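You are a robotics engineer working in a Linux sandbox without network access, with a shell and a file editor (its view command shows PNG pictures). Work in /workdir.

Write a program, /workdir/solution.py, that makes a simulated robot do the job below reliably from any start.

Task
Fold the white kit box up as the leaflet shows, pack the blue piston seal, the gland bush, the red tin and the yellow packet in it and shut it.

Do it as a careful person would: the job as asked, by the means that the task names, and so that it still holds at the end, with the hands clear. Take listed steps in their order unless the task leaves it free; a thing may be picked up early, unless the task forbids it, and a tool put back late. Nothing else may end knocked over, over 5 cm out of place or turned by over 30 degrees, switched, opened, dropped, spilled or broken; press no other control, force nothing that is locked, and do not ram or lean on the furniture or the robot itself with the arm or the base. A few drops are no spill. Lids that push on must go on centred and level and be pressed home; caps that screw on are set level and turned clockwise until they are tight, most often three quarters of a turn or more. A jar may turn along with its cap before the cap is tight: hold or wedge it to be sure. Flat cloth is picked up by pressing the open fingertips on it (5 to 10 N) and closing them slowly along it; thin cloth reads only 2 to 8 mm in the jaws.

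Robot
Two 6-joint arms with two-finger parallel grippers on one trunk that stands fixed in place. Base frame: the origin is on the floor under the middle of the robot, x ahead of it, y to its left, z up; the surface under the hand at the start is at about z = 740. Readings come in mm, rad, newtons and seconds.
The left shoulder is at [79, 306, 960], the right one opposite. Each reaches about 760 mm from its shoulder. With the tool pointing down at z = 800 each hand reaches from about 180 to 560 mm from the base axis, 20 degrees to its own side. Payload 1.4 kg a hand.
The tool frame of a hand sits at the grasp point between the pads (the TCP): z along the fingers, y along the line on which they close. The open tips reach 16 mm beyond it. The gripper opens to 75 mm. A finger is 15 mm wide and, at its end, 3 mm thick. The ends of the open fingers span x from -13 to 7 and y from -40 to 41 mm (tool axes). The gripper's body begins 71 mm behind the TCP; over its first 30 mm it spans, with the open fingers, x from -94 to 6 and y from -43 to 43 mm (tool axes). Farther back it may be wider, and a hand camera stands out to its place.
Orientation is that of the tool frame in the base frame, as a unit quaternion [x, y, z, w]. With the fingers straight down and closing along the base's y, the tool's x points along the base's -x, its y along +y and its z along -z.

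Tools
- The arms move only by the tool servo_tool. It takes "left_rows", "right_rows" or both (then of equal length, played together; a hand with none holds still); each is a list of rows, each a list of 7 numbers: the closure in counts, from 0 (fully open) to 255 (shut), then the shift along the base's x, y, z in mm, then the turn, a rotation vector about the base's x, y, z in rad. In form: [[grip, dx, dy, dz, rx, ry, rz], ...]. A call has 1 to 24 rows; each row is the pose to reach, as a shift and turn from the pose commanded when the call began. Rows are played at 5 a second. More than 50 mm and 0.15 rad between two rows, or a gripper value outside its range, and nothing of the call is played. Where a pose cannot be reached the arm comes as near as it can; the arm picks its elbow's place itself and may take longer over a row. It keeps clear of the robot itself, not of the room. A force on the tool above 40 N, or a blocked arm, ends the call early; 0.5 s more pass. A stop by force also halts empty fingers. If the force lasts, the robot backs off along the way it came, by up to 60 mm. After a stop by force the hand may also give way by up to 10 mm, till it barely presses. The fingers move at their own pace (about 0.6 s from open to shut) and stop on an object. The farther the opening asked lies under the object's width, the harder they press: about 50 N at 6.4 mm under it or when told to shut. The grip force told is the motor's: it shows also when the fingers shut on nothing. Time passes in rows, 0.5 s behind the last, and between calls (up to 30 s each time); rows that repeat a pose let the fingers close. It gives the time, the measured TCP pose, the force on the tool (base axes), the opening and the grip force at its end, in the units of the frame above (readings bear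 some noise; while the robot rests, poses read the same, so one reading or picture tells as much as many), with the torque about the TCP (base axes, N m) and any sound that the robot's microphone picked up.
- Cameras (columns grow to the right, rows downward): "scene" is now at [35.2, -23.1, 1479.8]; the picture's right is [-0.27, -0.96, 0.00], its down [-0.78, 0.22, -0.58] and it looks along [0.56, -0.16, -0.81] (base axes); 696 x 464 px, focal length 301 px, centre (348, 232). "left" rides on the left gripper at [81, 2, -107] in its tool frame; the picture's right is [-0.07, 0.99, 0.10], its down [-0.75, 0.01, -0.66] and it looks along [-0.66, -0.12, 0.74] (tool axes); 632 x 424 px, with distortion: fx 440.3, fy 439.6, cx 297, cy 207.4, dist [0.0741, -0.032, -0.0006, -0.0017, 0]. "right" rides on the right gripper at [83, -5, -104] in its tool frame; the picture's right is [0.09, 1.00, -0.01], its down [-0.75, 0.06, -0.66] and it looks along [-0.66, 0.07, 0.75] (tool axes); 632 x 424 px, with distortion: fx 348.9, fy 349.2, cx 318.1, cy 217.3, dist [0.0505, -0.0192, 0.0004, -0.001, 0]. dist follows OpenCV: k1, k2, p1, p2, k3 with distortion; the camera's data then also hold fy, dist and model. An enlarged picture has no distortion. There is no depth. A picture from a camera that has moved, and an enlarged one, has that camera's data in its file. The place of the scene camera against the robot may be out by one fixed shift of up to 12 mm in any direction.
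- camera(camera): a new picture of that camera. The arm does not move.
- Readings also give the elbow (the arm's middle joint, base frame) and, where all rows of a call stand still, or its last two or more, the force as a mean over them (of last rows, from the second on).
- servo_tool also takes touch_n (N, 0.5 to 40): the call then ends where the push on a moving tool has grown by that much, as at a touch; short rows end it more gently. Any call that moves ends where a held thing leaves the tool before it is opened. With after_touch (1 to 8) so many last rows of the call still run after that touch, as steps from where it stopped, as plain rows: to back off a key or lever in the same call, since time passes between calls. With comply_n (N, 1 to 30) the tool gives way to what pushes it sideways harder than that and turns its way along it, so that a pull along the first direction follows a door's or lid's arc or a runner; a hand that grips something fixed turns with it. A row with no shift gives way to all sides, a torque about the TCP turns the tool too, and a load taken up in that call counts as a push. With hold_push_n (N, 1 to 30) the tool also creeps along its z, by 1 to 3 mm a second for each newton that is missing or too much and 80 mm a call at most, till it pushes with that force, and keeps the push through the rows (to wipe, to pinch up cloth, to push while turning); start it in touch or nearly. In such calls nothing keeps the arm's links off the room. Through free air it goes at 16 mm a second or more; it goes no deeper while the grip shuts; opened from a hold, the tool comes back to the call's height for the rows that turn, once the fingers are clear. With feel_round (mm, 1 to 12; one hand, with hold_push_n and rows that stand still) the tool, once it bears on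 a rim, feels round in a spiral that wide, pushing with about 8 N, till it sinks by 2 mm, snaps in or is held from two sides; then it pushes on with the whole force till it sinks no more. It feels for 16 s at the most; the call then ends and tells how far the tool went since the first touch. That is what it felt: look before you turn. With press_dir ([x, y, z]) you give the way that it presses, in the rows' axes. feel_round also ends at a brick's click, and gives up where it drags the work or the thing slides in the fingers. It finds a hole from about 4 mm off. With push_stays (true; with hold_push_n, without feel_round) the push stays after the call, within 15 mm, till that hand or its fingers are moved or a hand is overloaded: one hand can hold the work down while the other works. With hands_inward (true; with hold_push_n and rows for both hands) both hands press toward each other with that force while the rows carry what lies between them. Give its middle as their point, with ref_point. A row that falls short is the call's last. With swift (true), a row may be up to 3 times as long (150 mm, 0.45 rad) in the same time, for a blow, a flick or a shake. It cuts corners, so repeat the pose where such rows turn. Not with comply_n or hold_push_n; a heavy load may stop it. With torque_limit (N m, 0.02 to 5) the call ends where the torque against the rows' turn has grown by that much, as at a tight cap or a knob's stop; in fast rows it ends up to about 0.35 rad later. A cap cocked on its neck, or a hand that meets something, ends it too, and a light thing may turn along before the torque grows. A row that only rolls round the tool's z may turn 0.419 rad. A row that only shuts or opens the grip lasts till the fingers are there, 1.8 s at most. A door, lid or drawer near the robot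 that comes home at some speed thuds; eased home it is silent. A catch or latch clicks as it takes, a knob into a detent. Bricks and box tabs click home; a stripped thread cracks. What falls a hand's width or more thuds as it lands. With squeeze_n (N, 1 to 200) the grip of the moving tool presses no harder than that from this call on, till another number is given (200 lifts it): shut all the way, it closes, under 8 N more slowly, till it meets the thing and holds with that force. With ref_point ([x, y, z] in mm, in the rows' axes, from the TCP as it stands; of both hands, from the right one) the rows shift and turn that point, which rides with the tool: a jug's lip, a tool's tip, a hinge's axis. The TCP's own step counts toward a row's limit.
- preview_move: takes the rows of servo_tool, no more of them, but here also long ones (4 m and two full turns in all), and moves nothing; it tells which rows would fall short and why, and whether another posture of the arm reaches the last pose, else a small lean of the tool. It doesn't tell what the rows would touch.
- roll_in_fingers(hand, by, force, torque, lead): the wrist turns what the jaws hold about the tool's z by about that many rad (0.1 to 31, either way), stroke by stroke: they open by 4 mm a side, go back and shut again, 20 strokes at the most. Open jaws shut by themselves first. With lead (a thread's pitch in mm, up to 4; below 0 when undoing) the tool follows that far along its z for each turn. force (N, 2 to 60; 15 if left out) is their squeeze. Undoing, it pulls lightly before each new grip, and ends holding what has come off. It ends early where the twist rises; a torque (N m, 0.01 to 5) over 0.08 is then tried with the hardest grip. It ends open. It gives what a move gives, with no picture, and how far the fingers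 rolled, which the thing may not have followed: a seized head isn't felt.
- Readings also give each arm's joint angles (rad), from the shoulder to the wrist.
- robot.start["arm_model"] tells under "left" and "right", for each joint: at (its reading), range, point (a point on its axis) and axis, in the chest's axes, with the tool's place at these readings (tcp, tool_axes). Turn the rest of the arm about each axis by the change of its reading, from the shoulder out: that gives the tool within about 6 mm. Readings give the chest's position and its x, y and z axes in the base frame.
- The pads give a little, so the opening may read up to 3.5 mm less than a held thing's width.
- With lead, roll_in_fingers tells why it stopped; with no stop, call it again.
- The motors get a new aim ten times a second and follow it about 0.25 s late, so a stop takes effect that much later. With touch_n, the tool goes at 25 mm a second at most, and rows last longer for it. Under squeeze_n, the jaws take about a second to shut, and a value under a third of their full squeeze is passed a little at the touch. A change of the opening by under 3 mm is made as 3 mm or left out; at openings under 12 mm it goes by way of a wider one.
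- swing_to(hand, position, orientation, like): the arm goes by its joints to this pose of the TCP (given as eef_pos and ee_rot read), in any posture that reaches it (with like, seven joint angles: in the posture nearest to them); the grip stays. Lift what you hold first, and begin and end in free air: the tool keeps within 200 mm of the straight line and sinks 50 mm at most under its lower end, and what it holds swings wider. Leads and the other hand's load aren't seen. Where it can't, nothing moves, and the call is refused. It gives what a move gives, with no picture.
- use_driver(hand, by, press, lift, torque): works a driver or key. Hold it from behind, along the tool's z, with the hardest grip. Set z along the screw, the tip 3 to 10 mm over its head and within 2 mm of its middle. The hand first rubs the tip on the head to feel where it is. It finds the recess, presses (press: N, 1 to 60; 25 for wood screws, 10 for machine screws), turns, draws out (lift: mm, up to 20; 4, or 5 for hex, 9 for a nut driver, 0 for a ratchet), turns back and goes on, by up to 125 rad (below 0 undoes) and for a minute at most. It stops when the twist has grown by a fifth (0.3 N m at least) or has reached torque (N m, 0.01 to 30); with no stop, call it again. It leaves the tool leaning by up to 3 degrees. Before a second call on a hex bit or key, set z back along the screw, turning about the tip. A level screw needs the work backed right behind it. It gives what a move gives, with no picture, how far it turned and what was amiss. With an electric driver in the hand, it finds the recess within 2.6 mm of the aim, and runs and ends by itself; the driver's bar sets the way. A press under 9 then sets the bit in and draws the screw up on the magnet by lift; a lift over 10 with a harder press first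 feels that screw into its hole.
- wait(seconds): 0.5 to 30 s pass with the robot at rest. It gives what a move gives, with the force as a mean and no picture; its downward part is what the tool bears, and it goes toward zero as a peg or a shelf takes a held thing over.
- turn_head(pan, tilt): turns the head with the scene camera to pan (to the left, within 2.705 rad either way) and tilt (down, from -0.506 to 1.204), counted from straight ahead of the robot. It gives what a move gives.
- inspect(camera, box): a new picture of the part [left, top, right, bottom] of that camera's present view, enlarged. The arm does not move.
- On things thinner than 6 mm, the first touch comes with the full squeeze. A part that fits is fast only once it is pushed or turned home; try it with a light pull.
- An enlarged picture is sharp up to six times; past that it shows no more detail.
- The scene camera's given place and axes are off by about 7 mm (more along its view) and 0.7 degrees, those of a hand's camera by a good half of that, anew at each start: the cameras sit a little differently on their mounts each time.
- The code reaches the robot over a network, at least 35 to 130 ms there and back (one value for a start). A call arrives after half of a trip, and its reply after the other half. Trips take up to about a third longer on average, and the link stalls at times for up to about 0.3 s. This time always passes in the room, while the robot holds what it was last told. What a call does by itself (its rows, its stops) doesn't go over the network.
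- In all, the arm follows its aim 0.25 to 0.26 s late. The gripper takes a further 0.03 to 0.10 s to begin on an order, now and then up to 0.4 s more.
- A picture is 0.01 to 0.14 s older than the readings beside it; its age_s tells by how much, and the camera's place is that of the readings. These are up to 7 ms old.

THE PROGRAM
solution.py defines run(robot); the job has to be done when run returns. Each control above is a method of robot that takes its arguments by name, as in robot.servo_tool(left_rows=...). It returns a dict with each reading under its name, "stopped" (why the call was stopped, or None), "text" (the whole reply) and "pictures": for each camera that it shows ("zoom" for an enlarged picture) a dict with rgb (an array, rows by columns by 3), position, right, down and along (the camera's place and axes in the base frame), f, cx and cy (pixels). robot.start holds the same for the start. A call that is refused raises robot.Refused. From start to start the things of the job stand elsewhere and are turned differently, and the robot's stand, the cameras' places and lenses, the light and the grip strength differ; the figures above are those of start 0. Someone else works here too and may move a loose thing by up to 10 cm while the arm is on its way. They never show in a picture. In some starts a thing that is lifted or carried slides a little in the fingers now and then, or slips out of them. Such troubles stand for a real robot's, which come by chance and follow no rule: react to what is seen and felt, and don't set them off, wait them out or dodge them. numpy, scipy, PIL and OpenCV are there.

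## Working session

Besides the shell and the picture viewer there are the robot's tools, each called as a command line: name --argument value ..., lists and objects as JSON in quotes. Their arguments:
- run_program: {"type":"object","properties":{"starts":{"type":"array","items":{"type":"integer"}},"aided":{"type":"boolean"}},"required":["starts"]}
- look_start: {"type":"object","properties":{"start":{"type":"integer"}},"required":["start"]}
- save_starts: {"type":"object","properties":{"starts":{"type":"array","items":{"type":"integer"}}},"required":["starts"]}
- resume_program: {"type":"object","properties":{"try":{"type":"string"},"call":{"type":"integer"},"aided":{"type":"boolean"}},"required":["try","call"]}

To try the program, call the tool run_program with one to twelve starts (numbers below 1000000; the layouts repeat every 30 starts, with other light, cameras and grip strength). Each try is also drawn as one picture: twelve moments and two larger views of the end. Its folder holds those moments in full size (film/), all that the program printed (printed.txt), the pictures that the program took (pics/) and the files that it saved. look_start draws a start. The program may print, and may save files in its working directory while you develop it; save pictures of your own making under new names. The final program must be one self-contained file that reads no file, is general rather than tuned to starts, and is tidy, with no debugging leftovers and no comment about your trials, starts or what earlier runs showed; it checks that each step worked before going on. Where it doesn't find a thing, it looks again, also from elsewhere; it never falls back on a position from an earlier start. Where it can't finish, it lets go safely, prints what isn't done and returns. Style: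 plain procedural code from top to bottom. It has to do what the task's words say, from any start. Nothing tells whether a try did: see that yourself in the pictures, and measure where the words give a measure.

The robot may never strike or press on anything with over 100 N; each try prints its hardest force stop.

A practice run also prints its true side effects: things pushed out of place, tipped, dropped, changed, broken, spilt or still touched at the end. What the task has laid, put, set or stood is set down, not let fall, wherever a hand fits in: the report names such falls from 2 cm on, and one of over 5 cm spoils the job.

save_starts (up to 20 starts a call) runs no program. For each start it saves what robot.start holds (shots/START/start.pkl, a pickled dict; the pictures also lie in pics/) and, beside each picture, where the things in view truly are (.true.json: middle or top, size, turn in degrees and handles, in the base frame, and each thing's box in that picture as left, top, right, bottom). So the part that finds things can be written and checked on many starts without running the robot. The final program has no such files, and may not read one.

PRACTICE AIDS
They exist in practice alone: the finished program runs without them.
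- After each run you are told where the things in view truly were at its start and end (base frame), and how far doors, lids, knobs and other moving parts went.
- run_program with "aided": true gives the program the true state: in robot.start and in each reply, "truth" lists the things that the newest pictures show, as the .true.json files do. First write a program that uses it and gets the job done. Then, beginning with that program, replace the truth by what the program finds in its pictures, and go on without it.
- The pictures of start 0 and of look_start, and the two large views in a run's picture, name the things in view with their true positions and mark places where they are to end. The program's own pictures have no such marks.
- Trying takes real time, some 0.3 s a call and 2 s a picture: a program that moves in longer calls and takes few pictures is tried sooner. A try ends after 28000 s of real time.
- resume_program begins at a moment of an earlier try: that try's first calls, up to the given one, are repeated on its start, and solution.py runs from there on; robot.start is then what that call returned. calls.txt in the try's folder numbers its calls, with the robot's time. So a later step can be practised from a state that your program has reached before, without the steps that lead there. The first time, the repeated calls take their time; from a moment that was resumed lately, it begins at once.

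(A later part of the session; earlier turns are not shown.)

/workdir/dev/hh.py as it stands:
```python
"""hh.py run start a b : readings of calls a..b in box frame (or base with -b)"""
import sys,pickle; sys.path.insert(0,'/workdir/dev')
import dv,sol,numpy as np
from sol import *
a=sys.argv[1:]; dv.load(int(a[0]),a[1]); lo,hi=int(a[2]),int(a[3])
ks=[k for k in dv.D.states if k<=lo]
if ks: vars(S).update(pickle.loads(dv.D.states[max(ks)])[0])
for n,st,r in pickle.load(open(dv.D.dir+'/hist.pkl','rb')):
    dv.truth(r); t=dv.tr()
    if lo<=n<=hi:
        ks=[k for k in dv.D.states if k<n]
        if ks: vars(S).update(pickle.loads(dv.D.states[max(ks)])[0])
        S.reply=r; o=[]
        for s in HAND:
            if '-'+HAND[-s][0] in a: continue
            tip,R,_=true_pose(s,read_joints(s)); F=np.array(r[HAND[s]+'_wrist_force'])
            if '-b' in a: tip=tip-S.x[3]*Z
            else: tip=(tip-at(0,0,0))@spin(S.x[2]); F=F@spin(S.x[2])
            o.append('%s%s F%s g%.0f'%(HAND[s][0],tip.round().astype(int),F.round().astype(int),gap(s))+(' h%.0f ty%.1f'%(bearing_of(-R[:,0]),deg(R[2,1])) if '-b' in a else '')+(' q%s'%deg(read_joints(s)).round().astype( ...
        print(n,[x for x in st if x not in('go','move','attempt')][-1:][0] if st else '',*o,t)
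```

resume_program --try "096_start65" --call 376 --aided true

```text
start 65: the program ran to its end; ended at 365 s after 50 calls; force stops 0; side effects: none; picture: runs/107_start65/film.png
truly, at the start (base frame, mm): white kit box middle [364.0, -9.0, 742.0], turned -87.0 degrees; blue piston seal middle [398.0, -228.0, 748.0], turned -38.0 degrees; white kit box inside top [365.0, -9.0, 743.0], turned -87.0 degrees; gland bush middle [378.0, 236.0, 749.0], turned 70.0 degrees; red tin middle [339.0, -319.0, 749.0], turned -112.0 degrees; yellow packet middle [260.0, 240.0, 750.0], turned 56.0 degrees; white kit box right side middle [369.0, -118.0, 742.0], turned to 0.0 degrees (shut 90.0, open 0.0); white kit box right front ear middle [270.0, -122.0, 742.0], turned to -0.0 degrees (shut 90.0, open 0.0); white kit box left front ear middle [260.0, 96.0, 742.0], turned to -0.0 degrees (shut 90.0, open 0.0); white kit box left side middle [359.0, 100.0, 742.0], turned to 0.0 degrees (shut 90.0, open 0.0); white kit box right back ear middle [465.0, -113.0, 742.0], turned to 0.0 degrees (shut 90.0, open 0.0); white kit box left back ear middle [455.0, 104.0, 742.0], turned to 0.0 degrees (shut 90.0, open 0.0); white kit box front wall middle [267.0, -13.0, 742.0], turned to -0.0 degrees (shut 90.0, open 0.0); white kit box wall top middle [241.0, -14.0, 742.0], turned to -0.0 degrees (shut 90.0, open 0.0); white kit box inner wall middle [216.0, -15.0, 742.0], turned to 0.0 degrees (shut 90.0, open 0.0); white kit box back wall middle [460.0, -4.0, 742.0], turned to -0.0 degrees (shut 90.0, open 0.0)
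truly, at the end (base frame, mm): white kit box middle [441.0, 2.0, 742.0], turned -102.0 degrees; blue piston seal middle [398.0, -228.0, 748.0], turned -38.0 degrees; white kit box inside top [442.0, 1.0, 743.0], turned -102.0 degrees; gland bush middle [378.0, 236.0, 749.0], turned 70.0 degrees; red tin middle [339.0, -319.0, 749.0], turned -112.0 degrees; yellow packet middle [260.0, 240.0, 750.0], turned 56.0 degrees; white kit box left front ear middle [383.0, 73.0, 764.0], turned to 89.6 degrees (shut 90.0, open 0.0); white kit box left side middle [458.0, 86.0, 764.0], turned to 91.1 degrees (shut 90.0, open 0.0); white kit box wall top middle [371.0, 17.0, 787.0], turned to 84.8 degrees (shut 90.0, open 0.0); white kit box inner wall middle [375.0, 16.0, 765.0], turned to 94.2 degrees (shut 90.0, open 0.0); white kit box front wall middle [368.0, 17.0, 764.0], turned to 89.4 degrees (shut 90.0, open 0.0); white kit box right side middle [423.0, -82.0, 764.0], turned to 91.3 degrees (shut 90.0, open 0.0); white kit box left back ear middle [523.0, 46.0, 764.0], turned to 89.1 degrees (shut 90.0, open 0.0); white kit box right front ear middle [359.0, -40.0, 764.0], turned to 89.6 degrees (shut 90.0, open 0.0); white kit box right back ear middle [497.0, -72.0, 764.0], turned to 89.3 degrees (shut 90.0, open 0.0); white kit box back wall middle [535.0, -18.0, 742.0], turned to 0.0 degrees (shut 90.0, open 0.0)
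truly, parts that move: white kit box right side turns from 90 (shut) to 0 (open) degrees: 0 at the start, 0 to 91.8 on the way, 91.3 at the end; white kit box right front ear turns from 90 (shut) to 0 (open) degrees: -0 at the start, -0 to 110.8 on the way, 89.6 at the end; white kit box left front ear turns from 90 (shut) to 0 (open) degrees: -0 at the start, -0 to 110.8 on the way, 89.6 at the end; white kit box left side turns from 90 (shut) to 0 (open) degrees: 0 at the start, 0 to 91.8 on the way, 91.1 at the end; white kit box right back ear turns from 90 (shut) to 0 (open) degrees: 0 at the start, 0 to 89.3 on the way, 89.3 at the end; white kit box left back ear turns from 90 (shut) to 0 (open) degrees: 0 at the start, 0 to 89.1 on the way, 89.1 at the end; white kit box front wall turns from 90 (shut) to 0 (open) degrees: -0 at the start, -0 to 91.5 on the way, 89.4 at the end; white kit box wall top turns from 90 (shut) to 0 (open) degrees: -0 at the start, -0 to 98.2 on the way, 84.8 at the end
```

```bash
cd /workdir && cat runs/107_start65/log.txt; python3 dev/hh.py 107 65 0 412 | grep -v let_go | sed 's/ r\[.*\] / /'; cp dev/sol.py solution.py
```

```text
398 roll_front t342 [443, -1, -102, 0] L92 R92 LF92 RF92 LB89 RB89 F91 T98 I56 | l e[-1  2 -9] F[ 0  0 -4] g30
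STOP 400 stopped in row 3 (left hand): the held thing left the tool; the commanded pose is now the measured one
STOP 404 stopped in row 2 (left hand): the held thing left the tool; the commanded pose is now the measured one
NOTE 414 heard: click, click
426 look t365 0.77 [ 5.7 -1.3  0.2] F89/89
426 end real60 t365 [441, 2, -102, 0] LF90 RF90 T85 I94
378 roll_front l[ -40 -140   50] F[ 0 -2  1] g0 L90 R90 LF91 RF90 LB89 RB89 F30 T25 I3
380 roll_front l[-43 -91  58] F[-1 -5  2] g0 F62 T36 I5
382 roll_front l[-41 -96  57] F[ 0  1 -1] g50 F86 T32
384 roll_front l[-42 -91  46] F[0 0 1] g50 F89
386 roll_front l[-43 -84  45] F[-1 -4  3] g44 F91 T36
388 roll_front l[-44 -80  43] F[ -2 -12   7] g43 LF111 RF111 T53
390 roll_front l[-43 -57  45] F[-2 -4  3] g40 LF107 RF107 T71 I9
392 roll_front l[-42 -55  40] F[ 0 -4  7] g35 LF104 RF104 T83 I14
394 roll_front l[-42 -55  36] F[-1 -6 14] g34 L92 R92 T85 I23
396 roll_front l[-42 -55  35] F[-2 -7 18] g34 LF102 RF102 I25
398 roll_front l[-43 -57   3] F[1 1 2] g30 LF92 RF92 T98 I56
400 latch_front l[-42 -61   5] F[0 0 0] g21 LF90 RF90 F88 T84 I80
402 latch_front l[-43 -61   5] F[ 0 -3  1] g21 
404 latch_front l[-42 -64   5] F[0 0 0] g17 T73 I97
406 latch_front l[-42 -68   5] F[0 2 2] g16 T70 I108
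408 latch_front l[-42 -67   5] F[0 2 2] g11 
410 latch_front l[-42 -68   5] F[2 5 2] g9 
412 latch_front l[-43 -71   5] F[-1  4  2] g9 T73
```

```bash
cd /workdir
cp dev/sol.py dev/good_107.py; sed -n 1,99p dev/dv.py | cut -c1-220
```

```text
"""dev wrapper: logging, truth, state dumps"""
import sys,pickle,time,traceback,copy,os
import numpy as np
import sol
from sol import S
np.set_printoptions(precision=1,suppress=True,linewidth=220)
class D: n=0; T={}; fresh={}; views=[]; states={}; f=None; dry=False; last={}; pics=[]; hist=[]
SH={'left side':('side',-1),'right side':('side',1),'left front ear':('front ear',-1),'right front ear':('front ear',1),'left back ear':('back ear',-1),'right back ear':('back ear',1),'front wall':'front','wall top':'top
AB=dict(zip(SH,'L R LF RF LB RB F T I B Lid LW RW Fl'.split()))
def log(*a): print(*a,file=D.f,flush=True)
def truth(r):
    for t in r.get('truth',[]): k=t['name'].replace('white kit box','').strip(); D.T[k]=t; D.fresh[k]=D.n
def dump(): return pickle.dumps(({k:(light(v) if k=='overview' else v) for k,v in vars(S).items() if k!='robot'},D.T))
def light(v): return {k:x for k,x in v.items() if k!='channels' and not isinstance(k,tuple)}
class Rob:
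    def __init__(s,r): s.r=r; s.start=r.start; s.Refused=getattr(r,'Refused',Exception)
    def __getattr__(s,name):
        def f(**k):
            D.n+=1; r=getattr(s.r,name)(**k); truth(r)
            if r['stopped']: log('STOP',D.n,r['stopped'][:110])
            if 'left_eef_pos' not in r and 'heard' in r['text']: log('HEARD',D.n,name)
            if name=='preview_move':
                if 'every row' not in r['text']: log('SHORT',D.n,[x.name for x in traceback.extract_stack() if x.filename.endswith('sol.py') and x.name not in('go','move','call')][-1:],r['text'][0],r['text'].split('(',1)
            elif name not in('camera','inspect'):
                D.hist.append((D.n,[x.name for x in traceback.extract_stack() if x.filename.endswith(('sol.py','solution.py'))][1:-2],{a:b for a,b in r.items() if a not in('pictures','text')}))
                for l in r['text'].split('\n'):
                    if l and not l.startswith(('stopped','t:','left_','right_','chest','head','left joints allow','stops so far','right joints allow')): log('NOTE',D.n,l[:160])
            return r
        return f
def tr():
    if '' not in D.T: return ''
    b=D.T['']; return '%s %s'%([int(round(x)) for x in b['centre'][:2]+[b['yaw'],b['tilt']]],' '.join('%s%d'%(a,round(D.T[k]['now'])) for k,a in AB.items() if k in D.T and abs(D.T[k]['now']-D.last.get(k,0))>1.5 and not D
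def show(tag,hs=()):
    log(D.n,tag,'t%.0f'%S.reply['t'],tr(),*['| %s e%s F%s g%.0f'%(sol.HAND[s][0],((sol.tip_now(s)-sol.aim(s)[0])@sol.spin(S.x[2])).round().astype(int),(sol.push_now(s)@sol.spin(S.x[2])).round().astype(int),sol.gap(s)) fo
def hook(name,after=None,before=None):
    f=getattr(sol,name)
    def g(*a,**k):
        if before: before(*a,**k)
        r=f(*a,**k)
        if after: after(r,*a,**k)
        return r
    g.__name__=f.__name__; setattr(sol,name,g)
def keep(v,*a,**k):
    import cv2
    D.views.append(dict(light(v),rgb=cv2.imencode('.png',v['rgb'])[1],n=D.n,x=S.x.copy(),T=copy.deepcopy(D.T))); v['rec']=D.views[-1]
def fitted(r,views,*a,**k):
    for v in views:
        if 'rec' in v: v['rec'].update(fit=r[0].copy(),share=r[2])
    D.share=r[2]
def mark(*a,**k):
    o=getattr(S,'overview',None)
    if o: o.pop('rec',0)
    D.states.setdefault(D.n,dump())
def main(robot,go,state=None):
    D.f=open('log.txt','w'); t=time.time(); R=Rob(robot)
    hook('take',keep); hook('refine',fitted)
    if state:
        D.n=state[1]; s,D.T=pickle.loads(pickle.load(open(f'/workdir/runs/{state[0]}/states.pkl','rb'))[state[1]]); vars(S).update(s); S.robot=R
    else: sol.begin(R)
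    truth(robot.start)
    try: go()
    except sol.Stuck as e: log('STUCK',e,[x.name for x in traceback.extract_tb(e.__traceback__) if x.name!='g'][2:])
    except Exception as e: log('CRASH',repr(e)[:150],[(x.name,x.lineno) for x in traceback.extract_tb(e.__traceback__) if x.name!='g'][-3:])
    finally:
        mark(); show('end real%.0f'%(time.time()-t))
        for k in ('views','states','hist'): pickle.dump(getattr(D,k),open(k+'.pkl','wb'))
def load(run,start='*'):
    import glob,cv2
    d=glob.glob('/workdir/runs/%03d_start%s'%(run,start))[0]
    st=pickle.load(open(d+'/states.pkl','rb')); s,D.T=pickle.loads(st[max(st)]); vars(S).update(s); V=pickle.load(open(d+'/views.pkl','rb'))
    for v in V: v['rgb']=cv2.imdecode(v['rgb'],1)
    D.dir=d; D.states=st
    return V
def draw(v,x=None):
    import cv2
    x=v.get('fit',v['x']) if x is None else x; im=v['rgb'].copy(); eye,R=sol.camera_pose(v,x); k,P,n,c=sol.visible_edges(v,x,eye,R)
    for u,cr in zip(sol.project(v,eye,R,P),sol.EDGES[k,5]): cv2.circle(im,(int(u[0]+.5),int(u[1]+.5)),1,(0,0,255) if cr else (255,0,0),-1)
    return im
def tp(name):
    t=D.T.get(name); return np.array(t['centre'][:2]+[t['yaw']]) if t else np.zeros(3)
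def gauge():
    b=D.T.get(''); return S.x[:4]-(b['centre'][:2]+[b['yaw'],b['foot_top_z'][0]]) if b else S.x[:4]
def table_hooks():
    hook('steady',lambda r,v:None if r else log(D.n,'unsteady',v['side'],'%.2f'%D.share))
    hook('see_blank',lambda r:log(D.n,'blank %.2f'%D.share,S.x[:3]))
    hook('find_parts',lambda r,n:log(D.n,'place',S.place,[(k[0],(S.parts[k][:2]-tp(k)[:2]).round().tolist(),round(S.parts[k][-1],1).item()) for k in n]))
    hook('look_closely',lambda r,s,k:log(D.n,'close',k[0],S.parts[k][:2]-D.p[:2],S.parts[k][2:].round(2).tolist()),lambda s,k:setattr(D,'p',S.parts[k].copy()))
    hook('pick',lambda r,s,*a:show('pick',[s]))
    hook('put',lambda r,s,k,*a:log(D.n,'put',S.parts[k],tp(k)))
    hook('slide',lambda r,g,e:log(D.n,'slide',e and e[1],g[-1]))
    for n in ('make_room','calibrate'): hook(n,lambda r,n=n:(mark(),log(D.n,n,'t%.0f'%S.reply['t'],gauge())))
def look_after(r,*ch,**k):
    out=[]; bad=False; names=[c[0] for c in ch]
    for t,nm in SH.items():
        e=sol.angle(nm)
        if t in D.T and D.n-D.fresh.get(t,0)<3:
            v=D.T[t]['now']
            if nm in names or abs(e-v)>6: out.append('%s%d/%d'%(AB[t],round(e),round(v)))
            if D.fix and abs(e-v)>12: S.x[sol.FOLD[nm]]=v; out[-1]+='!'
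```

run_program --starts '[112,113,114,115,116,117,118,119,120,121,122,123]'

```text
start 112: the program ran to its end; ended at 740 s after 759 calls; force stops 0; side effects: none; picture: runs/108_start112/film.png
truly, at the start (base frame, mm): white kit box middle [340.0, -20.0, 736.0], turned -100.0 degrees; blue piston seal middle [418.0, -414.0, 742.0], turned -35.0 degrees; white kit box inside top [342.0, -20.0, 737.0], turned -100.0 degrees; gland bush middle [289.0, 243.0, 744.0], turned 32.0 degrees; red tin middle [433.0, -277.0, 743.0], turned -138.0 degrees; yellow packet middle [449.0, 254.0, 744.0], turned 166.0 degrees; white kit box right side middle [321.0, -127.0, 736.0], turned to 0.0 degrees (shut 90.0, open 0.0); white kit box right back ear middle [416.0, -144.0, 736.0], turned to 0.0 degrees (shut 90.0, open 0.0); white kit box right front ear middle [223.0, -110.0, 736.0], turned to -0.0 degrees (shut 90.0, open 0.0); white kit box right lid wing middle [511.0, -150.0, 736.0], turned to 0.0 degrees (shut 90.0, open 0.0); white kit box back wall middle [435.0, -36.0, 736.0], turned to -0.0 degrees (shut 90.0, open 0.0); white kit box left front ear middle [261.0, 105.0, 736.0], turned to -0.0 degrees (shut 90.0, open 0.0); white kit box left side middle [359.0, 88.0, 736.0], turned to 0.0 degrees (shut 90.0, open 0.0); white kit box front wall middle [245.0, -3.0, 736.0], turned to -0.0 degrees (shut 90.0, open 0.0); white kit box wall top middle [219.0, 2.0, 736.0], turned to -0.0 degrees (shut 90.0, open 0.0); white kit box inner wall middle [194.0, 6.0, 736.0], turned to -0.0 degrees (shut 90.0, open 0.0)
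truly, at the end (base frame, mm): white kit box middle [345.0, -6.0, 736.0], turned -88.0 degrees; white kit box inside top [347.0, -6.0, 737.0], turned -88.0 degrees
truly, parts that move: white kit box right side turns from 90 (shut) to 0 (open) degrees: 0 at the start, 0 to 160.8 on the way, 90.1 at the end; white kit box right back ear turns from 90 (shut) to 0 (open) degrees: 0 at the start, -78.1 to 172 on the way, 89.4 at the end; white kit box right front ear turns from 90 (shut) to 0 (open) degrees: -0 at the start, -78.1 to 172 on the way, 89.6 at the end; white kit box right lid wing turns from 90 (shut) to 0 (open) degrees: 0 at the start, -2.3 to 172 on the way, 93.6 at the end; white kit box back wall turns from 90 (shut) to 0 (open) degrees: -0 at the start, -1.1 to 90.5 on the way, 89.2 at the end; white kit box left front ear turns from 90 (shut) to 0 (open) degrees: -0 at the start, -77.4 to 172 on the way, 89.6 at the end; white kit box left side turns from 90 (shut) to 0 (open) degrees: 0 at the start, 0 to 160.6 on the way, 91.1 at the end; white kit box front wall turns from 90 (shut) to 0 (open) degrees: -0 at the start, -0 to 90.6 on the way, 89.4 at the end
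The box is folded, packed and shut.

start 113: the program ran to its end; ended at 974 s after 1029 calls; force stops 0; side effects: none; picture: runs/108_start113/film.png
truly, at the start (base frame, mm): white kit box middle [424.0, 54.0, 739.0], turned -146.0 degrees; blue piston seal middle [240.0, 243.0, 746.0], turned 177.0 degrees; white kit box inside top [425.0, 53.0, 740.0], turned -146.0 degrees; gland bush middle [301.0, -307.0, 746.0], turned 90.0 degrees; red tin middle [413.0, 280.0, 746.0], turned 40.0 degrees; yellow packet middle [341.0, -161.0, 747.0], turned -153.0 degrees; white kit box wall top middle [356.0, 156.0, 739.0], turned to -0.0 degrees (shut 90.0, open 0.0); white kit box inner wall middle [341.0, 177.0, 739.0], turned to 0.0 degrees (shut 90.0, open 0.0); white kit box front wall middle [370.0, 135.0, 739.0], turned to -0.0 degrees (shut 90.0, open 0.0); white kit box left front ear middle [459.0, 197.0, 739.0], turned to -0.0 degrees (shut 90.0, open 0.0); white kit box right front ear middle [278.0, 76.0, 739.0], turned to -0.0 degrees (shut 90.0, open 0.0); white kit box right back ear middle [387.0, -86.0, 739.0], turned to 0.0 degrees (shut 90.0, open 0.0); white kit box right side middle [333.0, -7.0, 739.0], turned to 0.0 degrees (shut 90.0, open 0.0); white kit box left side middle [515.0, 115.0, 739.0], turned to 0.0 degrees (shut 90.0, open 0.0); white kit box right lid wing middle [448.0, -160.0, 739.0], turned to 0.0 degrees (shut 90.0, open 0.0); white kit box back wall middle [478.0, -26.0, 739.0], turned to -0.0 degrees (shut 90.0, open 0.0)
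truly, at the end (base frame, mm): white kit box middle [331.0, -8.0, 739.0], turned -89.0 degrees; white kit box inside top [333.0, -8.0, 740.0], turned -89.0 degrees
truly, parts that move: white kit box wall top turns from 90 (shut) to 0 (open) degrees: -0 at the start, -0.5 to 97.8 on the way, 84.8 at the end; white kit box inner wall turns from 90 (shut) to 0 (open) degrees: 0 at the start, -5.1 to 109.4 on the way, 94.2 at the end; white kit box front wall turns from 90 (shut) to 0 (open) degrees: -0 at the start, -0.1 to 90.6 on the way, 89.4 at the end; white kit box left front ear turns from 90 (shut) to 0 (open) degrees: -0 at the start, -77.1 to 172 on the way, 89.6 at the end; white kit box right front ear turns from 90 (shut) to 0 (open) degrees: -0 at the start, -78.9 to 172 on the way, 89.6 at the end; white kit box right back ear turns from 90 (shut) to 0 (open) degrees: 0 at the start, -78.9 to 172 on the way, 89.4 at the end; white kit box right side turns from 90 (shut) to 0 (open) degrees: 0 at the start, 0 to 161.3 on the way, 90 at the end; white kit box left side turns from 90 (shut) to 0 (open) degrees: 0 at the start, 0 to 160.5 on the way, 90.9 at the end
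carry_in: the red tin is not in the jaws
The box is folded, packed and shut.

start 114: the program ran to its end; ended at 1036 s after 1068 calls; force stops 0; side effects: none; picture: runs/108_start114/film.png
truly, at the start (base frame, mm): white kit box middle [436.0, 140.0, 737.0], turned -72.0 degrees; blue piston seal middle [426.0, 407.0, 745.0], turned -107.0 degrees; white kit box inside top [438.0, 141.0, 739.0], turned -72.0 degrees; gland bush middle [540.0, -82.0, 745.0], turned 10.0 degrees; red tin middle [683.0, -3.0, 745.0], turned 155.0 degrees; yellow packet middle [521.0, 332.0, 745.0], turned 76.0 degrees; white kit box left side middle [403.0, 244.0, 737.0], turned to 0.0 degrees (shut 90.0, open 0.0); white kit box left back ear middle [495.0, 273.0, 737.0], turned to 0.0 degrees (shut 90.0, open 0.0); white kit box left front ear middle [309.0, 214.0, 737.0], turned to -0.0 degrees (shut 90.0, open 0.0); white kit box left lid wing middle [589.0, 292.0, 737.0], turned to 0.0 degrees (shut 90.0, open 0.0); white kit box back wall middle [529.0, 170.0, 737.0], turned to -0.0 degrees (shut 90.0, open 0.0); white kit box front wall middle [344.0, 111.0, 737.0], turned to -0.0 degrees (shut 90.0, open 0.0); white kit box wall top middle [319.0, 103.0, 737.0], turned to -0.0 degrees (shut 90.0, open 0.0); white kit box inner wall middle [295.0, 95.0, 737.0], turned to 0.0 degrees (shut 90.0, open 0.0); white kit box lid middle [616.0, 197.0, 737.0], turned to 0.0 degrees (shut 90.0, open 0.0); leaflet middle [690.0, 560.0, 869.0], turned -71.0 degrees
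truly, at the end (base frame, mm): white kit box middle [345.0, 8.0, 737.0], turned -87.0 degrees; white kit box inside top [346.0, 8.0, 739.0], turned -87.0 degrees
truly, parts that move: white kit box left side turns from 90 (shut) to 0 (open) degrees: 0 at the start, 0 to 160.5 on the way, 91.6 at the end; white kit box left back ear turns from 90 (shut) to 0 (open) degrees: 0 at the start, -77.1 to 172 on the way, 89.5 at the end; white kit box left front ear turns from 90 (shut) to 0 (open) degrees: -0 at the start, -77.2 to 172 on the way, 89.6 at the end; white kit box left lid wing turns from 90 (shut) to 0 (open) degrees: 0 at the start, -0.2 to 172 on the way, 94.1 at the end; white kit box back wall turns from 90 (shut) to 0 (open) degrees: -0 at the start, -0.8 to 90.5 on the way, 89.8 at the end; white kit box front wall turns from 90 (shut) to 0 (open) degrees: -0 at the start, -0 to 90.6 on the way, 89.4 at the end; white kit box wall top turns from 90 (shut) to 0 (open) degrees: -0 at the start, -0 to 97.6 on the way, 87.5 at the end; white kit box inner wall turns from 90 (shut) to 0 (open) degrees: 0 at the start, -1.5 to 103.5 on the way, 91.6 at the end
carry_in: the gland bush is not in the jaws
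carry_in: the gland bush is not in the jaws
The box is folded, packed and shut.

start 115: the program ran to its end; ended at 827 s after 892 calls; force stops 0; side effects: none; picture: runs/108_start115/film.png
truly, at the start (base frame, mm): white kit box middle [433.0, -24.0, 734.0], turned -99.0 degrees; blue piston seal middle [372.0, 281.0, 741.0], turned -113.0 degrees; white kit box inside top [434.0, -25.0, 735.0], turned -99.0 degrees; gland bush middle [211.0, -367.0, 741.0], turned -80.0 degrees; red tin middle [239.0, 223.0, 741.0], turned 117.0 degrees; yellow packet middle [290.0, -177.0, 741.0], turned -10.0 degrees; white kit box right side middle [416.0, -132.0, 734.0], turned to 0.0 degrees (shut 90.0, open 0.0); white kit box right front ear middle [318.0, -117.0, 734.0], turned to -0.0 degrees (shut 90.0, open 0.0); white kit box right back ear middle [511.0, -147.0, 734.0], turned to 0.0 degrees (shut 90.0, open 0.0); white kit box inner wall middle [286.0, -2.0, 734.0], turned to 0.0 degrees (shut 90.0, open 0.0); white kit box front wall middle [337.0, -10.0, 734.0], turned to -0.0 degrees (shut 90.0, open 0.0); white kit box left front ear middle [351.0, 98.0, 734.0], turned to -0.0 degrees (shut 90.0, open 0.0); white kit box wall top middle [311.0, -6.0, 734.0], turned to -0.0 degrees (shut 90.0, open 0.0); white kit box back wall middle [528.0, -39.0, 734.0], turned to -0.0 degrees (shut 90.0, open 0.0); white kit box right lid wing middle [607.0, -151.0, 734.0], turned to 0.0 degrees (shut 90.0, open 0.0); white kit box left side middle [449.0, 83.0, 734.0], turned to 0.0 degrees (shut 90.0, open 0.0)
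truly, at the end (base frame, mm): white kit box middle [342.0, -23.0, 734.0], turned -91.0 degrees; white kit box inside top [343.0, -24.0, 735.0], turned -91.0 degrees
truly, parts that move: white kit box right side turns from 90 (shut) to 0 (open) degrees: 0 at the start, 0 to 161.3 on the way, 90 at the end; white kit box right front ear turns from 90 (shut) to 0 (open) degrees: -0 at the start, -78.9 to 172 on the way, 89.6 at the end; white kit box right back ear turns from 90 (shut) to 0 (open) degrees: 0 at the start, -78.9 to 172 on the way, 89.4 at the end; white kit box inner wall turns from 90 (shut) to 0 (open) degrees: 0 at the start, -8.7 to 99.5 on the way, 91.4 at the end; white kit box front wall turns from 90 (shut) to 0 (open) degrees: -0 at the start, -0 to 90.6 on the way, 89.4 at the end; white kit box left front ear turns from 90 (shut) to 0 (open) degrees: -0 at the start, -78.9 to 172 on the way, 89.6 at the end; white kit box wall top turns from 90 (shut) to 0 (open) degrees: -0 at the start, -0 to 98.1 on the way, 87.7 at the end; white kit box back wall turns from 90 (shut) to 0 (open) degrees: -0 at the start, -0.9 to 90.5 on the way, 90.5 at the end
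The box is folded, packed and shut.

start 116: the program ran to its end; ended at 780 s after 886 calls; force stops 0; side effects: none; picture: runs/108_start116/film.png
truly, at the start (base frame, mm): white kit box middle [349.0, -24.0, 734.0], turned -77.0 degrees; blue piston seal middle [304.0, 270.0, 741.0], turned 47.0 degrees; white kit box inside top [351.0, -23.0, 736.0], turned -77.0 degrees; gland bush middle [452.0, -175.0, 741.0], turned -73.0 degrees; red tin middle [375.0, 156.0, 742.0], turned -94.0 degrees; yellow packet middle [368.0, -263.0, 743.0], turned -96.0 degrees; white kit box right front ear middle [277.0, -152.0, 734.0], turned to -0.0 degrees (shut 90.0, open 0.0); white kit box right side middle [374.0, -130.0, 734.0], turned to 0.0 degrees (shut 90.0, open 0.0); white kit box front wall middle [255.0, -45.0, 734.0], turned to -0.0 degrees (shut 90.0, open 0.0); white kit box wall top middle [230.0, -51.0, 734.0], turned to -0.0 degrees (shut 90.0, open 0.0); white kit box inner wall middle [205.0, -57.0, 734.0], turned to -0.0 degrees (shut 90.0, open 0.0); white kit box left side middle [325.0, 83.0, 734.0], turned to 0.0 degrees (shut 90.0, open 0.0); white kit box right back ear middle [467.0, -108.0, 734.0], turned to 0.0 degrees (shut 90.0, open 0.0); white kit box left front ear middle [228.0, 60.0, 734.0], turned to -0.0 degrees (shut 90.0, open 0.0); white kit box left back ear middle [418.0, 104.0, 734.0], turned to 0.0 degrees (shut 90.0, open 0.0); white kit box back wall middle [443.0, -2.0, 734.0], turned to -0.0 degrees (shut 90.0, open 0.0)
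truly, at the end (base frame, mm): white kit box middle [345.0, -12.0, 734.0], turned -89.0 degrees; white kit box inside top [347.0, -12.0, 736.0], turned -89.0 degrees
truly, parts that move: white kit box right front ear turns from 90 (shut) to 0 (open) degrees: -0 at the start, -78.4 to 172 on the way, 89.6 at the end; white kit box right side turns from 90 (shut) to 0 (open) degrees: 0 at the start, 0 to 160.9 on the way, 89.9 at the end; white kit box front wall turns from 90 (shut) to 0 (open) degrees: -0 at the start, -0 to 90.6 on the way, 89.4 at the end; white kit box wall top turns from 90 (shut) to 0 (open) degrees: -0 at the start, -0 to 97.8 on the way, 86.3 at the end; white kit box inner wall turns from 90 (shut) to 0 (open) degrees: -0 at the start, -7.1 to 109.3 on the way, 92.8 at the end; white kit box left side turns from 90 (shut) to 0 (open) degrees: 0 at the start, 0 to 160.8 on the way, 89.9 at the end; white kit box right back ear turns from 90 (shut) to 0 (open) degrees: 0 at the start, -78.3 to 172 on the way, 89.4 at the end; white kit box left front ear turns from 90 (shut) to 0 (open) degrees: -0 at the start, -78.2 to 172 on the way, 89.6 at the end
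The box is folded, packed and shut.

start 117: the program ran to its end; ended at 877 s after 895 calls; force stops 1, the hardest at 40 N; side effects: red tin was let fall 4 cm into its place; picture: runs/108_start117/film.png
truly, at the start (base frame, mm): white kit box middle [329.0, 198.0, 748.0], turned -95.0 degrees; blue piston seal middle [412.0, 395.0, 755.0], turned -137.0 degrees; white kit box inside top [331.0, 198.0, 749.0], turned -95.0 degrees; gland bush middle [337.0, 446.0, 756.0], turned -55.0 degrees; red tin middle [546.0, 28.0, 755.0], turned -121.0 degrees; yellow packet middle [238.0, -103.0, 756.0], turned 101.0 degrees; white kit box right side middle [319.0, 89.0, 748.0], turned to 0.0 degrees (shut 90.0, open 0.0); white kit box right front ear middle [220.0, 98.0, 748.0], turned to -0.0 degrees (shut 90.0, open 0.0); white kit box left front ear middle [240.0, 316.0, 748.0], turned to -0.0 degrees (shut 90.0, open 0.0); white kit box right back ear middle [415.0, 81.0, 748.0], turned to 0.0 degrees (shut 90.0, open 0.0); white kit box wall top middle [207.0, 209.0, 748.0], turned to -0.0 degrees (shut 90.0, open 0.0); white kit box front wall middle [233.0, 207.0, 748.0], turned to -0.0 degrees (shut 90.0, open 0.0); white kit box left side middle [339.0, 307.0, 748.0], turned to 0.0 degrees (shut 90.0, open 0.0); white kit box inner wall middle [181.0, 211.0, 748.0], turned to 0.0 degrees (shut 90.0, open 0.0); white kit box back wall middle [425.0, 190.0, 748.0], turned to -0.0 degrees (shut 90.0, open 0.0); white kit box left back ear middle [435.0, 298.0, 748.0], turned to 0.0 degrees (shut 90.0, open 0.0)
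truly, at the end (base frame, mm): white kit box middle [414.0, -133.0, 750.0], turned -36.0 degrees; blue piston seal middle [508.0, -39.0, 758.0], turned 44.0 degrees; white kit box inside top [415.0, -131.0, 752.0], turned -36.0 degrees; gland bush middle [464.0, -11.0, 759.0], turned -37.0 degrees; red tin middle [313.0, -64.0, 755.0], turned -37.0 degrees; yellow packet middle [330.0, -254.0, 756.0], turned -168.0 degrees; leaflet middle [555.0, 630.0, 879.0], turned -70.0 degrees; white kit box wall top middle [374.0, -189.0, 798.0], turned to 85.0 degrees (shut 90.0, open 0.0); white kit box front wall middle [371.0, -192.0, 775.0], turned to 89.4 degrees (shut 90.0, open 0.0); white kit box inner wall middle [375.0, -186.0, 776.0], turned to 94.1 degrees (shut 90.0, open 0.0)
truly, parts that move: white kit box right side turns from 90 (shut) to 0 (open) degrees: 0 at the start, 0 to 161.2 on the way, 91.1 at the end; white kit box right front ear turns from 90 (shut) to 0 (open) degrees: -0 at the start, -78.9 to 172 on the way, 89.6 at the end; white kit box left front ear turns from 90 (shut) to 0 (open) degrees: -0 at the start, -78.8 to 172 on the way, 89.6 at the end; white kit box right back ear turns from 90 (shut) to 0 (open) degrees: 0 at the start, -78.9 to 172 on the way, 89 at the end; white kit box wall top turns from 90 (shut) to 0 (open) degrees: -0 at the start, -0 to 97.9 on the way, 85 at the end; white kit box front wall turns from 90 (shut) to 0 (open) degrees: -0 at the start, -0.1 to 90.6 on the way, 89.4 at the end; white kit box left side turns from 90 (shut) to 0 (open) degrees: 0 at the start, 0 to 161 on the way, 91.5 at the end; white kit box inner wall turns from 90 (shut) to 0 (open) degrees: 0 at the start, -8.1 to 110.1 on the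 way, 94.1 at the end
carry_in: the red tin is not in the jaws
carry_in: the red tin is not in the jaws
carry_in: stopped in row 3 (left hand): the force on the tool passed its limit at 40 N (the readings are from after the stop); the commanded pose is now the measured one
Gave up because the box is not to be seen. Not done: pack the red tin, pack the yellow packet, shut the box.

start 118: the program ran to its end; ended at 858 s after 946 calls; force stops 0; side effects: none; picture: runs/108_start118/film.png
truly, at the start (base frame, mm): white kit box middle [477.0, -7.0, 744.0], turned -119.0 degrees; blue piston seal middle [497.0, -257.0, 750.0], turned -60.0 degrees; white kit box inside top [479.0, -7.0, 745.0], turned -119.0 degrees; gland bush middle [319.0, 165.0, 751.0], turned 27.0 degrees; red tin middle [390.0, -206.0, 750.0], turned -152.0 degrees; yellow packet middle [473.0, 305.0, 751.0], turned -69.0 degrees; white kit box left front ear middle [444.0, 137.0, 744.0], turned to -0.0 degrees (shut 90.0, open 0.0); white kit box inner wall middle [348.0, 66.0, 744.0], turned to 0.0 degrees (shut 90.0, open 0.0); white kit box wall top middle [370.0, 53.0, 744.0], turned to -0.0 degrees (shut 90.0, open 0.0); white kit box front wall middle [393.0, 41.0, 744.0], turned to -0.0 degrees (shut 90.0, open 0.0); white kit box right front ear middle [337.0, -53.0, 744.0], turned to -0.0 degrees (shut 90.0, open 0.0); white kit box right side middle [424.0, -102.0, 744.0], turned to 0.0 degrees (shut 90.0, open 0.0); white kit box left side middle [530.0, 89.0, 744.0], turned to 0.0 degrees (shut 90.0, open 0.0); white kit box right back ear middle [508.0, -149.0, 744.0], turned to 0.0 degrees (shut 90.0, open 0.0); white kit box left back ear middle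 [614.0, 41.0, 744.0], turned to 0.0 degrees (shut 90.0, open 0.0); white kit box back wall middle [562.0, -54.0, 744.0], turned to -0.0 degrees (shut 90.0, open 0.0)
truly, at the end (base frame, mm): white kit box middle [334.0, 24.0, 744.0], turned -89.0 degrees; white kit box inside top [336.0, 24.0, 745.0], turned -89.0 degrees
truly, parts that move: white kit box left front ear turns from 90 (shut) to 0 (open) degrees: -0 at the start, -78.9 to 172 on the way, 89.6 at the end; white kit box inner wall turns from 90 (shut) to 0 (open) degrees: 0 at the start, -6.3 to 109.4 on the way, 94.3 at the end; white kit box wall top turns from 90 (shut) to 0 (open) degrees: -0 at the start, -0 to 98.1 on the way, 84.8 at the end; white kit box front wall turns from 90 (shut) to 0 (open) degrees: -0 at the start, -0 to 90.6 on the way, 89.4 at the end; white kit box right front ear turns from 90 (shut) to 0 (open) degrees: -0 at the start, -77.9 to 172 on the way, 89.6 at the end; white kit box right side turns from 90 (shut) to 0 (open) degrees: 0 at the start, 0 to 160.8 on the way, 91.7 at the end; white kit box left side turns from 90 (shut) to 0 (open) degrees: 0 at the start, 0 to 161.2 on the way, 89.7 at the end; white kit box right back ear turns from 90 (shut) to 0 (open) degrees: 0 at the start, -77.9 to 172 on the way, 89.5 at the end
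The box is folded, packed and shut.

start 119: the program ran to its end; ended at 1625 s after 1940 calls; force stops 0; side effects: none; picture: runs/108_start119/film.png
truly, at the start (base frame, mm): white kit box middle [344.0, 98.0, 737.0], turned -95.0 degrees; blue piston seal middle [433.0, -125.0, 744.0], turned 14.0 degrees; white kit box inside top [345.0, 98.0, 738.0], turned -95.0 degrees; gland bush middle [354.0, 290.0, 744.0], turned 128.0 degrees; red tin middle [433.0, 451.0, 744.0], turned -1.0 degrees; yellow packet middle [328.0, -226.0, 744.0], turned -88.0 degrees; white kit box right front ear middle [235.0, -2.0, 737.0], turned to -0.0 degrees (shut 90.0, open 0.0); white kit box right side middle [334.0, -11.0, 737.0], turned to 0.0 degrees (shut 90.0, open 0.0); white kit box front wall middle [247.0, 107.0, 737.0], turned to -0.0 degrees (shut 90.0, open 0.0); white kit box wall top middle [222.0, 109.0, 737.0], turned to -0.0 degrees (shut 90.0, open 0.0); white kit box left side middle [354.0, 206.0, 737.0], turned to 0.0 degrees (shut 90.0, open 0.0); white kit box left front ear middle [255.0, 215.0, 737.0], turned to -0.0 degrees (shut 90.0, open 0.0); white kit box inner wall middle [196.0, 111.0, 737.0], turned to 0.0 degrees (shut 90.0, open 0.0); white kit box right back ear middle [429.0, -19.0, 737.0], turned to 0.0 degrees (shut 90.0, open 0.0); white kit box left back ear middle [449.0, 197.0, 737.0], turned to 0.0 degrees (shut 90.0, open 0.0); white kit box back wall middle [440.0, 89.0, 737.0], turned to -0.0 degrees (shut 90.0, open 0.0)
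truly, at the end (base frame, mm): white kit box middle [345.0, -15.0, 737.0], turned -92.0 degrees; white kit box inside top [347.0, -15.0, 738.0], turned -92.0 degrees
truly, parts that move: white kit box right front ear turns from 90 (shut) to 0 (open) degrees: -0 at the start, -77.8 to 172 on the way, 89.6 at the end; white kit box right side turns from 90 (shut) to 0 (open) degrees: 0 at the start, 0 to 160.7 on the way, 89.9 at the end; white kit box front wall turns from 90 (shut) to 0 (open) degrees: -0 at the start, -0 to 90.6 on the way, 89.4 at the end; white kit box wall top turns from 90 (shut) to 0 (open) degrees: -0 at the start, -0.6 to 97.5 on the way, 89 at the end; white kit box left side turns from 90 (shut) to 0 (open) degrees: 0 at the start, 0 to 161 on the way, 90.8 at the end; white kit box left front ear turns from 90 (shut) to 0 (open) degrees: -0 at the start, -78.7 to 172 on the way, 89.6 at the end; white kit box inner wall turns from 90 (shut) to 0 (open) degrees: 0 at the start, -0.6 to 109.6 on the way, 90.1 at the end; white kit box right back ear turns from 90 (shut) to 0 (open) degrees: 0 at the start, -77.8 to 172 on the way, 89.4 at the end
advance_blank: the yellow packet is not in the jaws
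advance_blank: the yellow packet is not where it was seen
advance_blank: the yellow packet is not where it was seen
advance_blank: the yellow packet is not where it was seen
advance_blank: the yellow packet is not where it was seen
advance_blank: the yellow packet is not where it was seen
advance_blank: the yellow packet is not where it was seen
advance_blank: the yellow packet is not where it was seen
advance_blank: the yellow packet is not where it was seen
advance_blank: the yellow packet is not where it was seen
advance_blank: the yellow packet is not where it was seen
advance_blank: the yellow packet is not where it was seen
advance_blank: the yellow packet is not where it was seen
advance_blank: the yellow packet is not where it was seen
advance_blank: the yellow packet is not where it was seen
advance_blank: the yellow packet is not where it was seen
advance_blank: the yellow packet is not where it was seen
The box is folded, packed and shut.

start 120: the program ran to its end; ended at 927 s after 998 calls; force stops 0; side effects: red tin was let fall 5 cm into its place; picture: runs/108_start120/film.png
truly, at the start (base frame, mm): white kit box middle [483.0, -205.0, 741.0], turned 46.0 degrees; blue piston seal middle [273.0, -408.0, 748.0], turned 144.0 degrees; white kit box inside top [481.0, -204.0, 743.0], turned 46.0 degrees; gland bush middle [595.0, 189.0, 749.0], turned 157.0 degrees; red tin middle [376.0, 134.0, 749.0], turned -165.0 degrees; yellow packet middle [263.0, -309.0, 750.0], turned -35.0 degrees; white kit box lid flap middle [286.0, -13.0, 741.0], turned to 0.0 degrees (shut 90.0, open 0.0); white kit box lid middle [348.0, -73.0, 741.0], turned to 0.0 degrees (shut 90.0, open 0.0); white kit box left back ear middle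 [338.0, -216.0, 741.0], turned to 0.0 degrees (shut 90.0, open 0.0); white kit box right lid wing middle [415.0, 0.0, 741.0], turned to 0.0 degrees (shut 90.0, open 0.0); white kit box left lid wing middle [277.0, -142.0, 741.0], turned to 0.0 degrees (shut 90.0, open 0.0); white kit box left side middle [406.0, -283.0, 741.0], turned to 0.0 degrees (shut 90.0, open 0.0); white kit box back wall middle [413.0, -137.0, 741.0], turned to -0.0 degrees (shut 90.0, open 0.0); white kit box right back ear middle [490.0, -60.0, 741.0], turned to 0.0 degrees (shut 90.0, open 0.0); white kit box left front ear middle [478.0, -352.0, 741.0], turned to -0.0 degrees (shut 90.0, open 0.0); white kit box front wall middle [552.0, -272.0, 741.0], turned to -0.0 degrees (shut 90.0, open 0.0)
truly, at the end (base frame, mm): white kit box middle [339.0, -32.0, 741.0], turned -89.0 degrees; white kit box inside top [340.0, -32.0, 743.0], turned -89.0 degrees
truly, parts that move: white kit box lid flap turns from 90 (shut) to 0 (open) degrees: 0 at the start, -0.6 to 124.3 on the way, 87.5 at the end; white kit box lid turns from 90 (shut) to 0 (open) degrees: 0 at the start, -0.9 to 92.7 on the way, 92.7 at the end; white kit box left back ear turns from 90 (shut) to 0 (open) degrees: 0 at the start, -78.9 to 172 on the way, 89.6 at the end; white kit box right lid wing turns from 90 (shut) to 0 (open) degrees: 0 at the start, -0.2 to 172 on the way, 93.2 at the end; white kit box left lid wing turns from 90 (shut) to 0 (open) degrees: 0 at the start, 0 to 172 on the way, 95.4 at the end; white kit box left side turns from 90 (shut) to 0 (open) degrees: 0 at the start, 0 to 161.3 on the way, 89.4 at the end; white kit box back wall turns from 90 (shut) to 0 (open) degrees: -0 at the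 start, -1.6 to 90.5 on the way, 90.5 at the end; white kit box right back ear turns from 90 (shut) to 0 (open) degrees: 0 at the start, -78.9 to 172 on the way, 89.6 at the end
advance_blank: the red tin is not in the jaws
carry_in: the red tin is not in the jaws
The box is folded, packed and shut.

start 121: the program ran to its end; ended at 799 s after 895 calls; force stops 0; side effects: none; picture: runs/108_start121/film.png
truly, at the start (base frame, mm): white kit box middle [375.0, 127.0, 735.0], turned -125.0 degrees; blue piston seal middle [511.0, -131.0, 742.0], turned 153.0 degrees; white kit box inside top [376.0, 126.0, 737.0], turned -125.0 degrees; gland bush middle [295.0, -61.0, 743.0], turned 22.0 degrees; red tin middle [409.0, 330.0, 743.0], turned -101.0 degrees; yellow packet middle [342.0, 415.0, 743.0], turned -92.0 degrees; white kit box left front ear middle [356.0, 273.0, 735.0], turned to -0.0 degrees (shut 90.0, open 0.0); white kit box wall top middle [275.0, 197.0, 735.0], turned to -0.0 degrees (shut 90.0, open 0.0); white kit box inner wall middle [254.0, 212.0, 735.0], turned to 0.0 degrees (shut 90.0, open 0.0); white kit box front wall middle [296.0, 182.0, 735.0], turned to -0.0 degrees (shut 90.0, open 0.0); white kit box right side middle [312.0, 37.0, 735.0], turned to 0.0 degrees (shut 90.0, open 0.0); white kit box right back ear middle [391.0, -18.0, 735.0], turned to 0.0 degrees (shut 90.0, open 0.0); white kit box left side middle [438.0, 216.0, 735.0], turned to 0.0 degrees (shut 90.0, open 0.0); white kit box right front ear middle [231.0, 94.0, 735.0], turned to -0.0 degrees (shut 90.0, open 0.0); white kit box right lid wing middle [475.0, -64.0, 735.0], turned to 0.0 degrees (shut 90.0, open 0.0); white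 kit box back wall middle [454.0, 71.0, 735.0], turned to -0.0 degrees (shut 90.0, open 0.0)
truly, at the end (base frame, mm): white kit box middle [347.0, -26.0, 735.0], turned -90.0 degrees; white kit box inside top [348.0, -26.0, 737.0], turned -90.0 degrees
truly, parts that move: white kit box left front ear turns from 90 (shut) to 0 (open) degrees: -0 at the start, -78.9 to 172 on the way, 89.6 at the end; white kit box wall top turns from 90 (shut) to 0 (open) degrees: -0 at the start, -0.4 to 96.7 on the way, 87 at the end; white kit box inner wall turns from 90 (shut) to 0 (open) degrees: 0 at the start, -6.9 to 110.1 on the way, 92.1 at the end; white kit box front wall turns from 90 (shut) to 0 (open) degrees: -0 at the start, -0 to 90.5 on the way, 89.3 at the end; white kit box right side turns from 90 (shut) to 0 (open) degrees: 0 at the start, 0 to 160.8 on the way, 90 at the end; white kit box right back ear turns from 90 (shut) to 0 (open) degrees: 0 at the start, -78.1 to 172 on the way, 89.4 at the end; white kit box left side turns from 90 (shut) to 0 (open) degrees: 0 at the start, 0 to 161.2 on the way, 90.8 at the end; white kit box right front ear turns from 90 (shut) to 0 (open) degrees: -0 at the start, -78.2 to 172 on the way, 89.6 at the end
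lift_front: stopped in row 1 (left hand): the arm was blocked; the commanded pose is now the measured one
The box is folded, packed and shut.

start 122: the program ran to its end; ended at 790 s after 858 calls; force stops 0; side effects: none; picture: runs/108_start122/film.png
truly, at the start (base frame, mm): white kit box middle [435.0, 24.0, 741.0], turned -105.0 degrees; blue piston seal middle [628.0, -249.0, 748.0], turned -105.0 degrees; white kit box inside top [437.0, 23.0, 742.0], turned -105.0 degrees; gland bush middle [371.0, 238.0, 749.0], turned -74.0 degrees; red tin middle [526.0, 227.0, 748.0], turned -72.0 degrees; yellow packet middle [407.0, -253.0, 748.0], turned -59.0 degrees; white kit box left front ear middle [368.0, 155.0, 741.0], turned to -0.0 degrees (shut 90.0, open 0.0); white kit box inner wall middle [292.0, 62.0, 741.0], turned to 0.0 degrees (shut 90.0, open 0.0); white kit box wall top middle [317.0, 56.0, 741.0], turned to -0.0 degrees (shut 90.0, open 0.0); white kit box front wall middle [342.0, 49.0, 741.0], turned to -0.0 degrees (shut 90.0, open 0.0); white kit box left side middle [464.0, 129.0, 741.0], turned to 0.0 degrees (shut 90.0, open 0.0); white kit box right front ear middle [311.0, -56.0, 741.0], turned to -0.0 degrees (shut 90.0, open 0.0); white kit box right side middle [406.0, -82.0, 741.0], turned to 0.0 degrees (shut 90.0, open 0.0); white kit box left back ear middle [556.0, 104.0, 741.0], turned to 0.0 degrees (shut 90.0, open 0.0); white kit box back wall middle [528.0, -2.0, 741.0], turned to -0.0 degrees (shut 90.0, open 0.0); white kit box right back ear middle [499.0, -107.0, 741.0], turned to 0.0 degrees (shut 90.0, open 0.0)
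truly, at the end (base frame, mm): white kit box middle [341.0, -6.0, 741.0], turned -90.0 degrees; white kit box inside top [343.0, -6.0, 742.0], turned -90.0 degrees
truly, parts that move: white kit box left front ear turns from 90 (shut) to 0 (open) degrees: -0 at the start, -78.9 to 172 on the way, 89.6 at the end; white kit box inner wall turns from 90 (shut) to 0 (open) degrees: 0 at the start, -7.2 to 109 on the way, 90.7 at the end; white kit box wall top turns from 90 (shut) to 0 (open) degrees: -0 at the start, -0 to 97.7 on the way, 88.4 at the end; white kit box front wall turns from 90 (shut) to 0 (open) degrees: -0 at the start, -0 to 90.6 on the way, 89.4 at the end; white kit box left side turns from 90 (shut) to 0 (open) degrees: 0 at the start, 0 to 161.2 on the way, 89.9 at the end; white kit box right front ear turns from 90 (shut) to 0 (open) degrees: -0 at the start, -78.1 to 172 on the way, 89.6 at the end; white kit box right side turns from 90 (shut) to 0 (open) degrees: 0 at the start, 0 to 160.8 on the way, 90.1 at the end; white kit box left back ear turns from 90 (shut) to 0 (open) degrees: 0 at the start, -78.9 to 172 on the way, 89.4 at the end
The box is folded, packed and shut.

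start 123: the program ran to its end; ended at 1045 s after 1296 calls; force stops 0; side effects: none; picture: runs/108_start123/film.png
truly, at the start (base frame, mm): white kit box middle [428.0, -78.0, 732.0], turned -111.0 degrees; blue piston seal middle [380.0, -400.0, 739.0], turned 100.0 degrees; white kit box inside top [429.0, -78.0, 733.0], turned -111.0 degrees; gland bush middle [646.0, 59.0, 740.0], turned -36.0 degrees; red tin middle [365.0, -248.0, 739.0], turned 91.0 degrees; yellow packet middle [439.0, 130.0, 739.0], turned -179.0 degrees; white kit box right side middle [388.0, -179.0, 732.0], turned to 0.0 degrees (shut 90.0, open 0.0); white kit box right front ear middle [296.0, -144.0, 732.0], turned to -0.0 degrees (shut 90.0, open 0.0); white kit box right back ear middle [478.0, -214.0, 732.0], turned to 0.0 degrees (shut 90.0, open 0.0); white kit box front wall middle [337.0, -43.0, 732.0], turned to -0.0 degrees (shut 90.0, open 0.0); white kit box wall top middle [313.0, -33.0, 732.0], turned to -0.0 degrees (shut 90.0, open 0.0); white kit box inner wall middle [289.0, -24.0, 732.0], turned to -0.0 degrees (shut 90.0, open 0.0); white kit box back wall middle [518.0, -112.0, 732.0], turned to -0.0 degrees (shut 90.0, open 0.0); white kit box right lid wing middle [570.0, -239.0, 732.0], turned to 0.0 degrees (shut 90.0, open 0.0); white kit box left side middle [467.0, 24.0, 732.0], turned to 0.0 degrees (shut 90.0, open 0.0); white kit box left front ear middle [374.0, 60.0, 732.0], turned to -0.0 degrees (shut 90.0, open 0.0)
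truly, at the end (base frame, mm): white kit box middle [338.0, -55.0, 732.0], turned -95.0 degrees; white kit box inside top [339.0, -56.0, 733.0], turned -95.0 degrees; white kit box right side middle [329.0, -141.0, 755.0], turned to 90.0 degrees (shut 90.0, open 0.0); white kit box right lid wing middle [335.0, -136.0, 756.0], turned to 95.3 degrees (shut 90.0, open 0.0)
truly, parts that move: white kit box right side turns from 90 (shut) to 0 (open) degrees: 0 at the start, 0 to 161 on the way, 90 at the end; white kit box right front ear turns from 90 (shut) to 0 (open) degrees: -0 at the start, -78.9 to 172 on the way, 89.6 at the end; white kit box right back ear turns from 90 (shut) to 0 (open) degrees: 0 at the start, -78.9 to 172 on the way, 89.4 at the end; white kit box front wall turns from 90 (shut) to 0 (open) degrees: -0 at the start, -0 to 90.7 on the way, 89.4 at the end; white kit box wall top turns from 90 (shut) to 0 (open) degrees: -0 at the start, -0.2 to 97.2 on the way, 86.2 at the end; white kit box inner wall turns from 90 (shut) to 0 (open) degrees: -0 at the start, -1.8 to 110.2 on the way, 92.8 at the end; white kit box back wall turns from 90 (shut) to 0 (open) degrees: -0 at the start, -1.1 to 90.5 on the way, 89 at the end; white kit box right lid wing turns from 90 (shut) to 0 (open) degrees: 0 at the start, 0 to 172 on the way, 95.3 at the end
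lift_front: stopped in row 1 (left hand): the arm was blocked; the commanded pose is now the measured one
lift_front: the arm would meet the other arm
lift_front: stopped in row 5 (left hand): the arm was blocked; the commanded pose is now the measured one
The box is folded, packed and shut.
```

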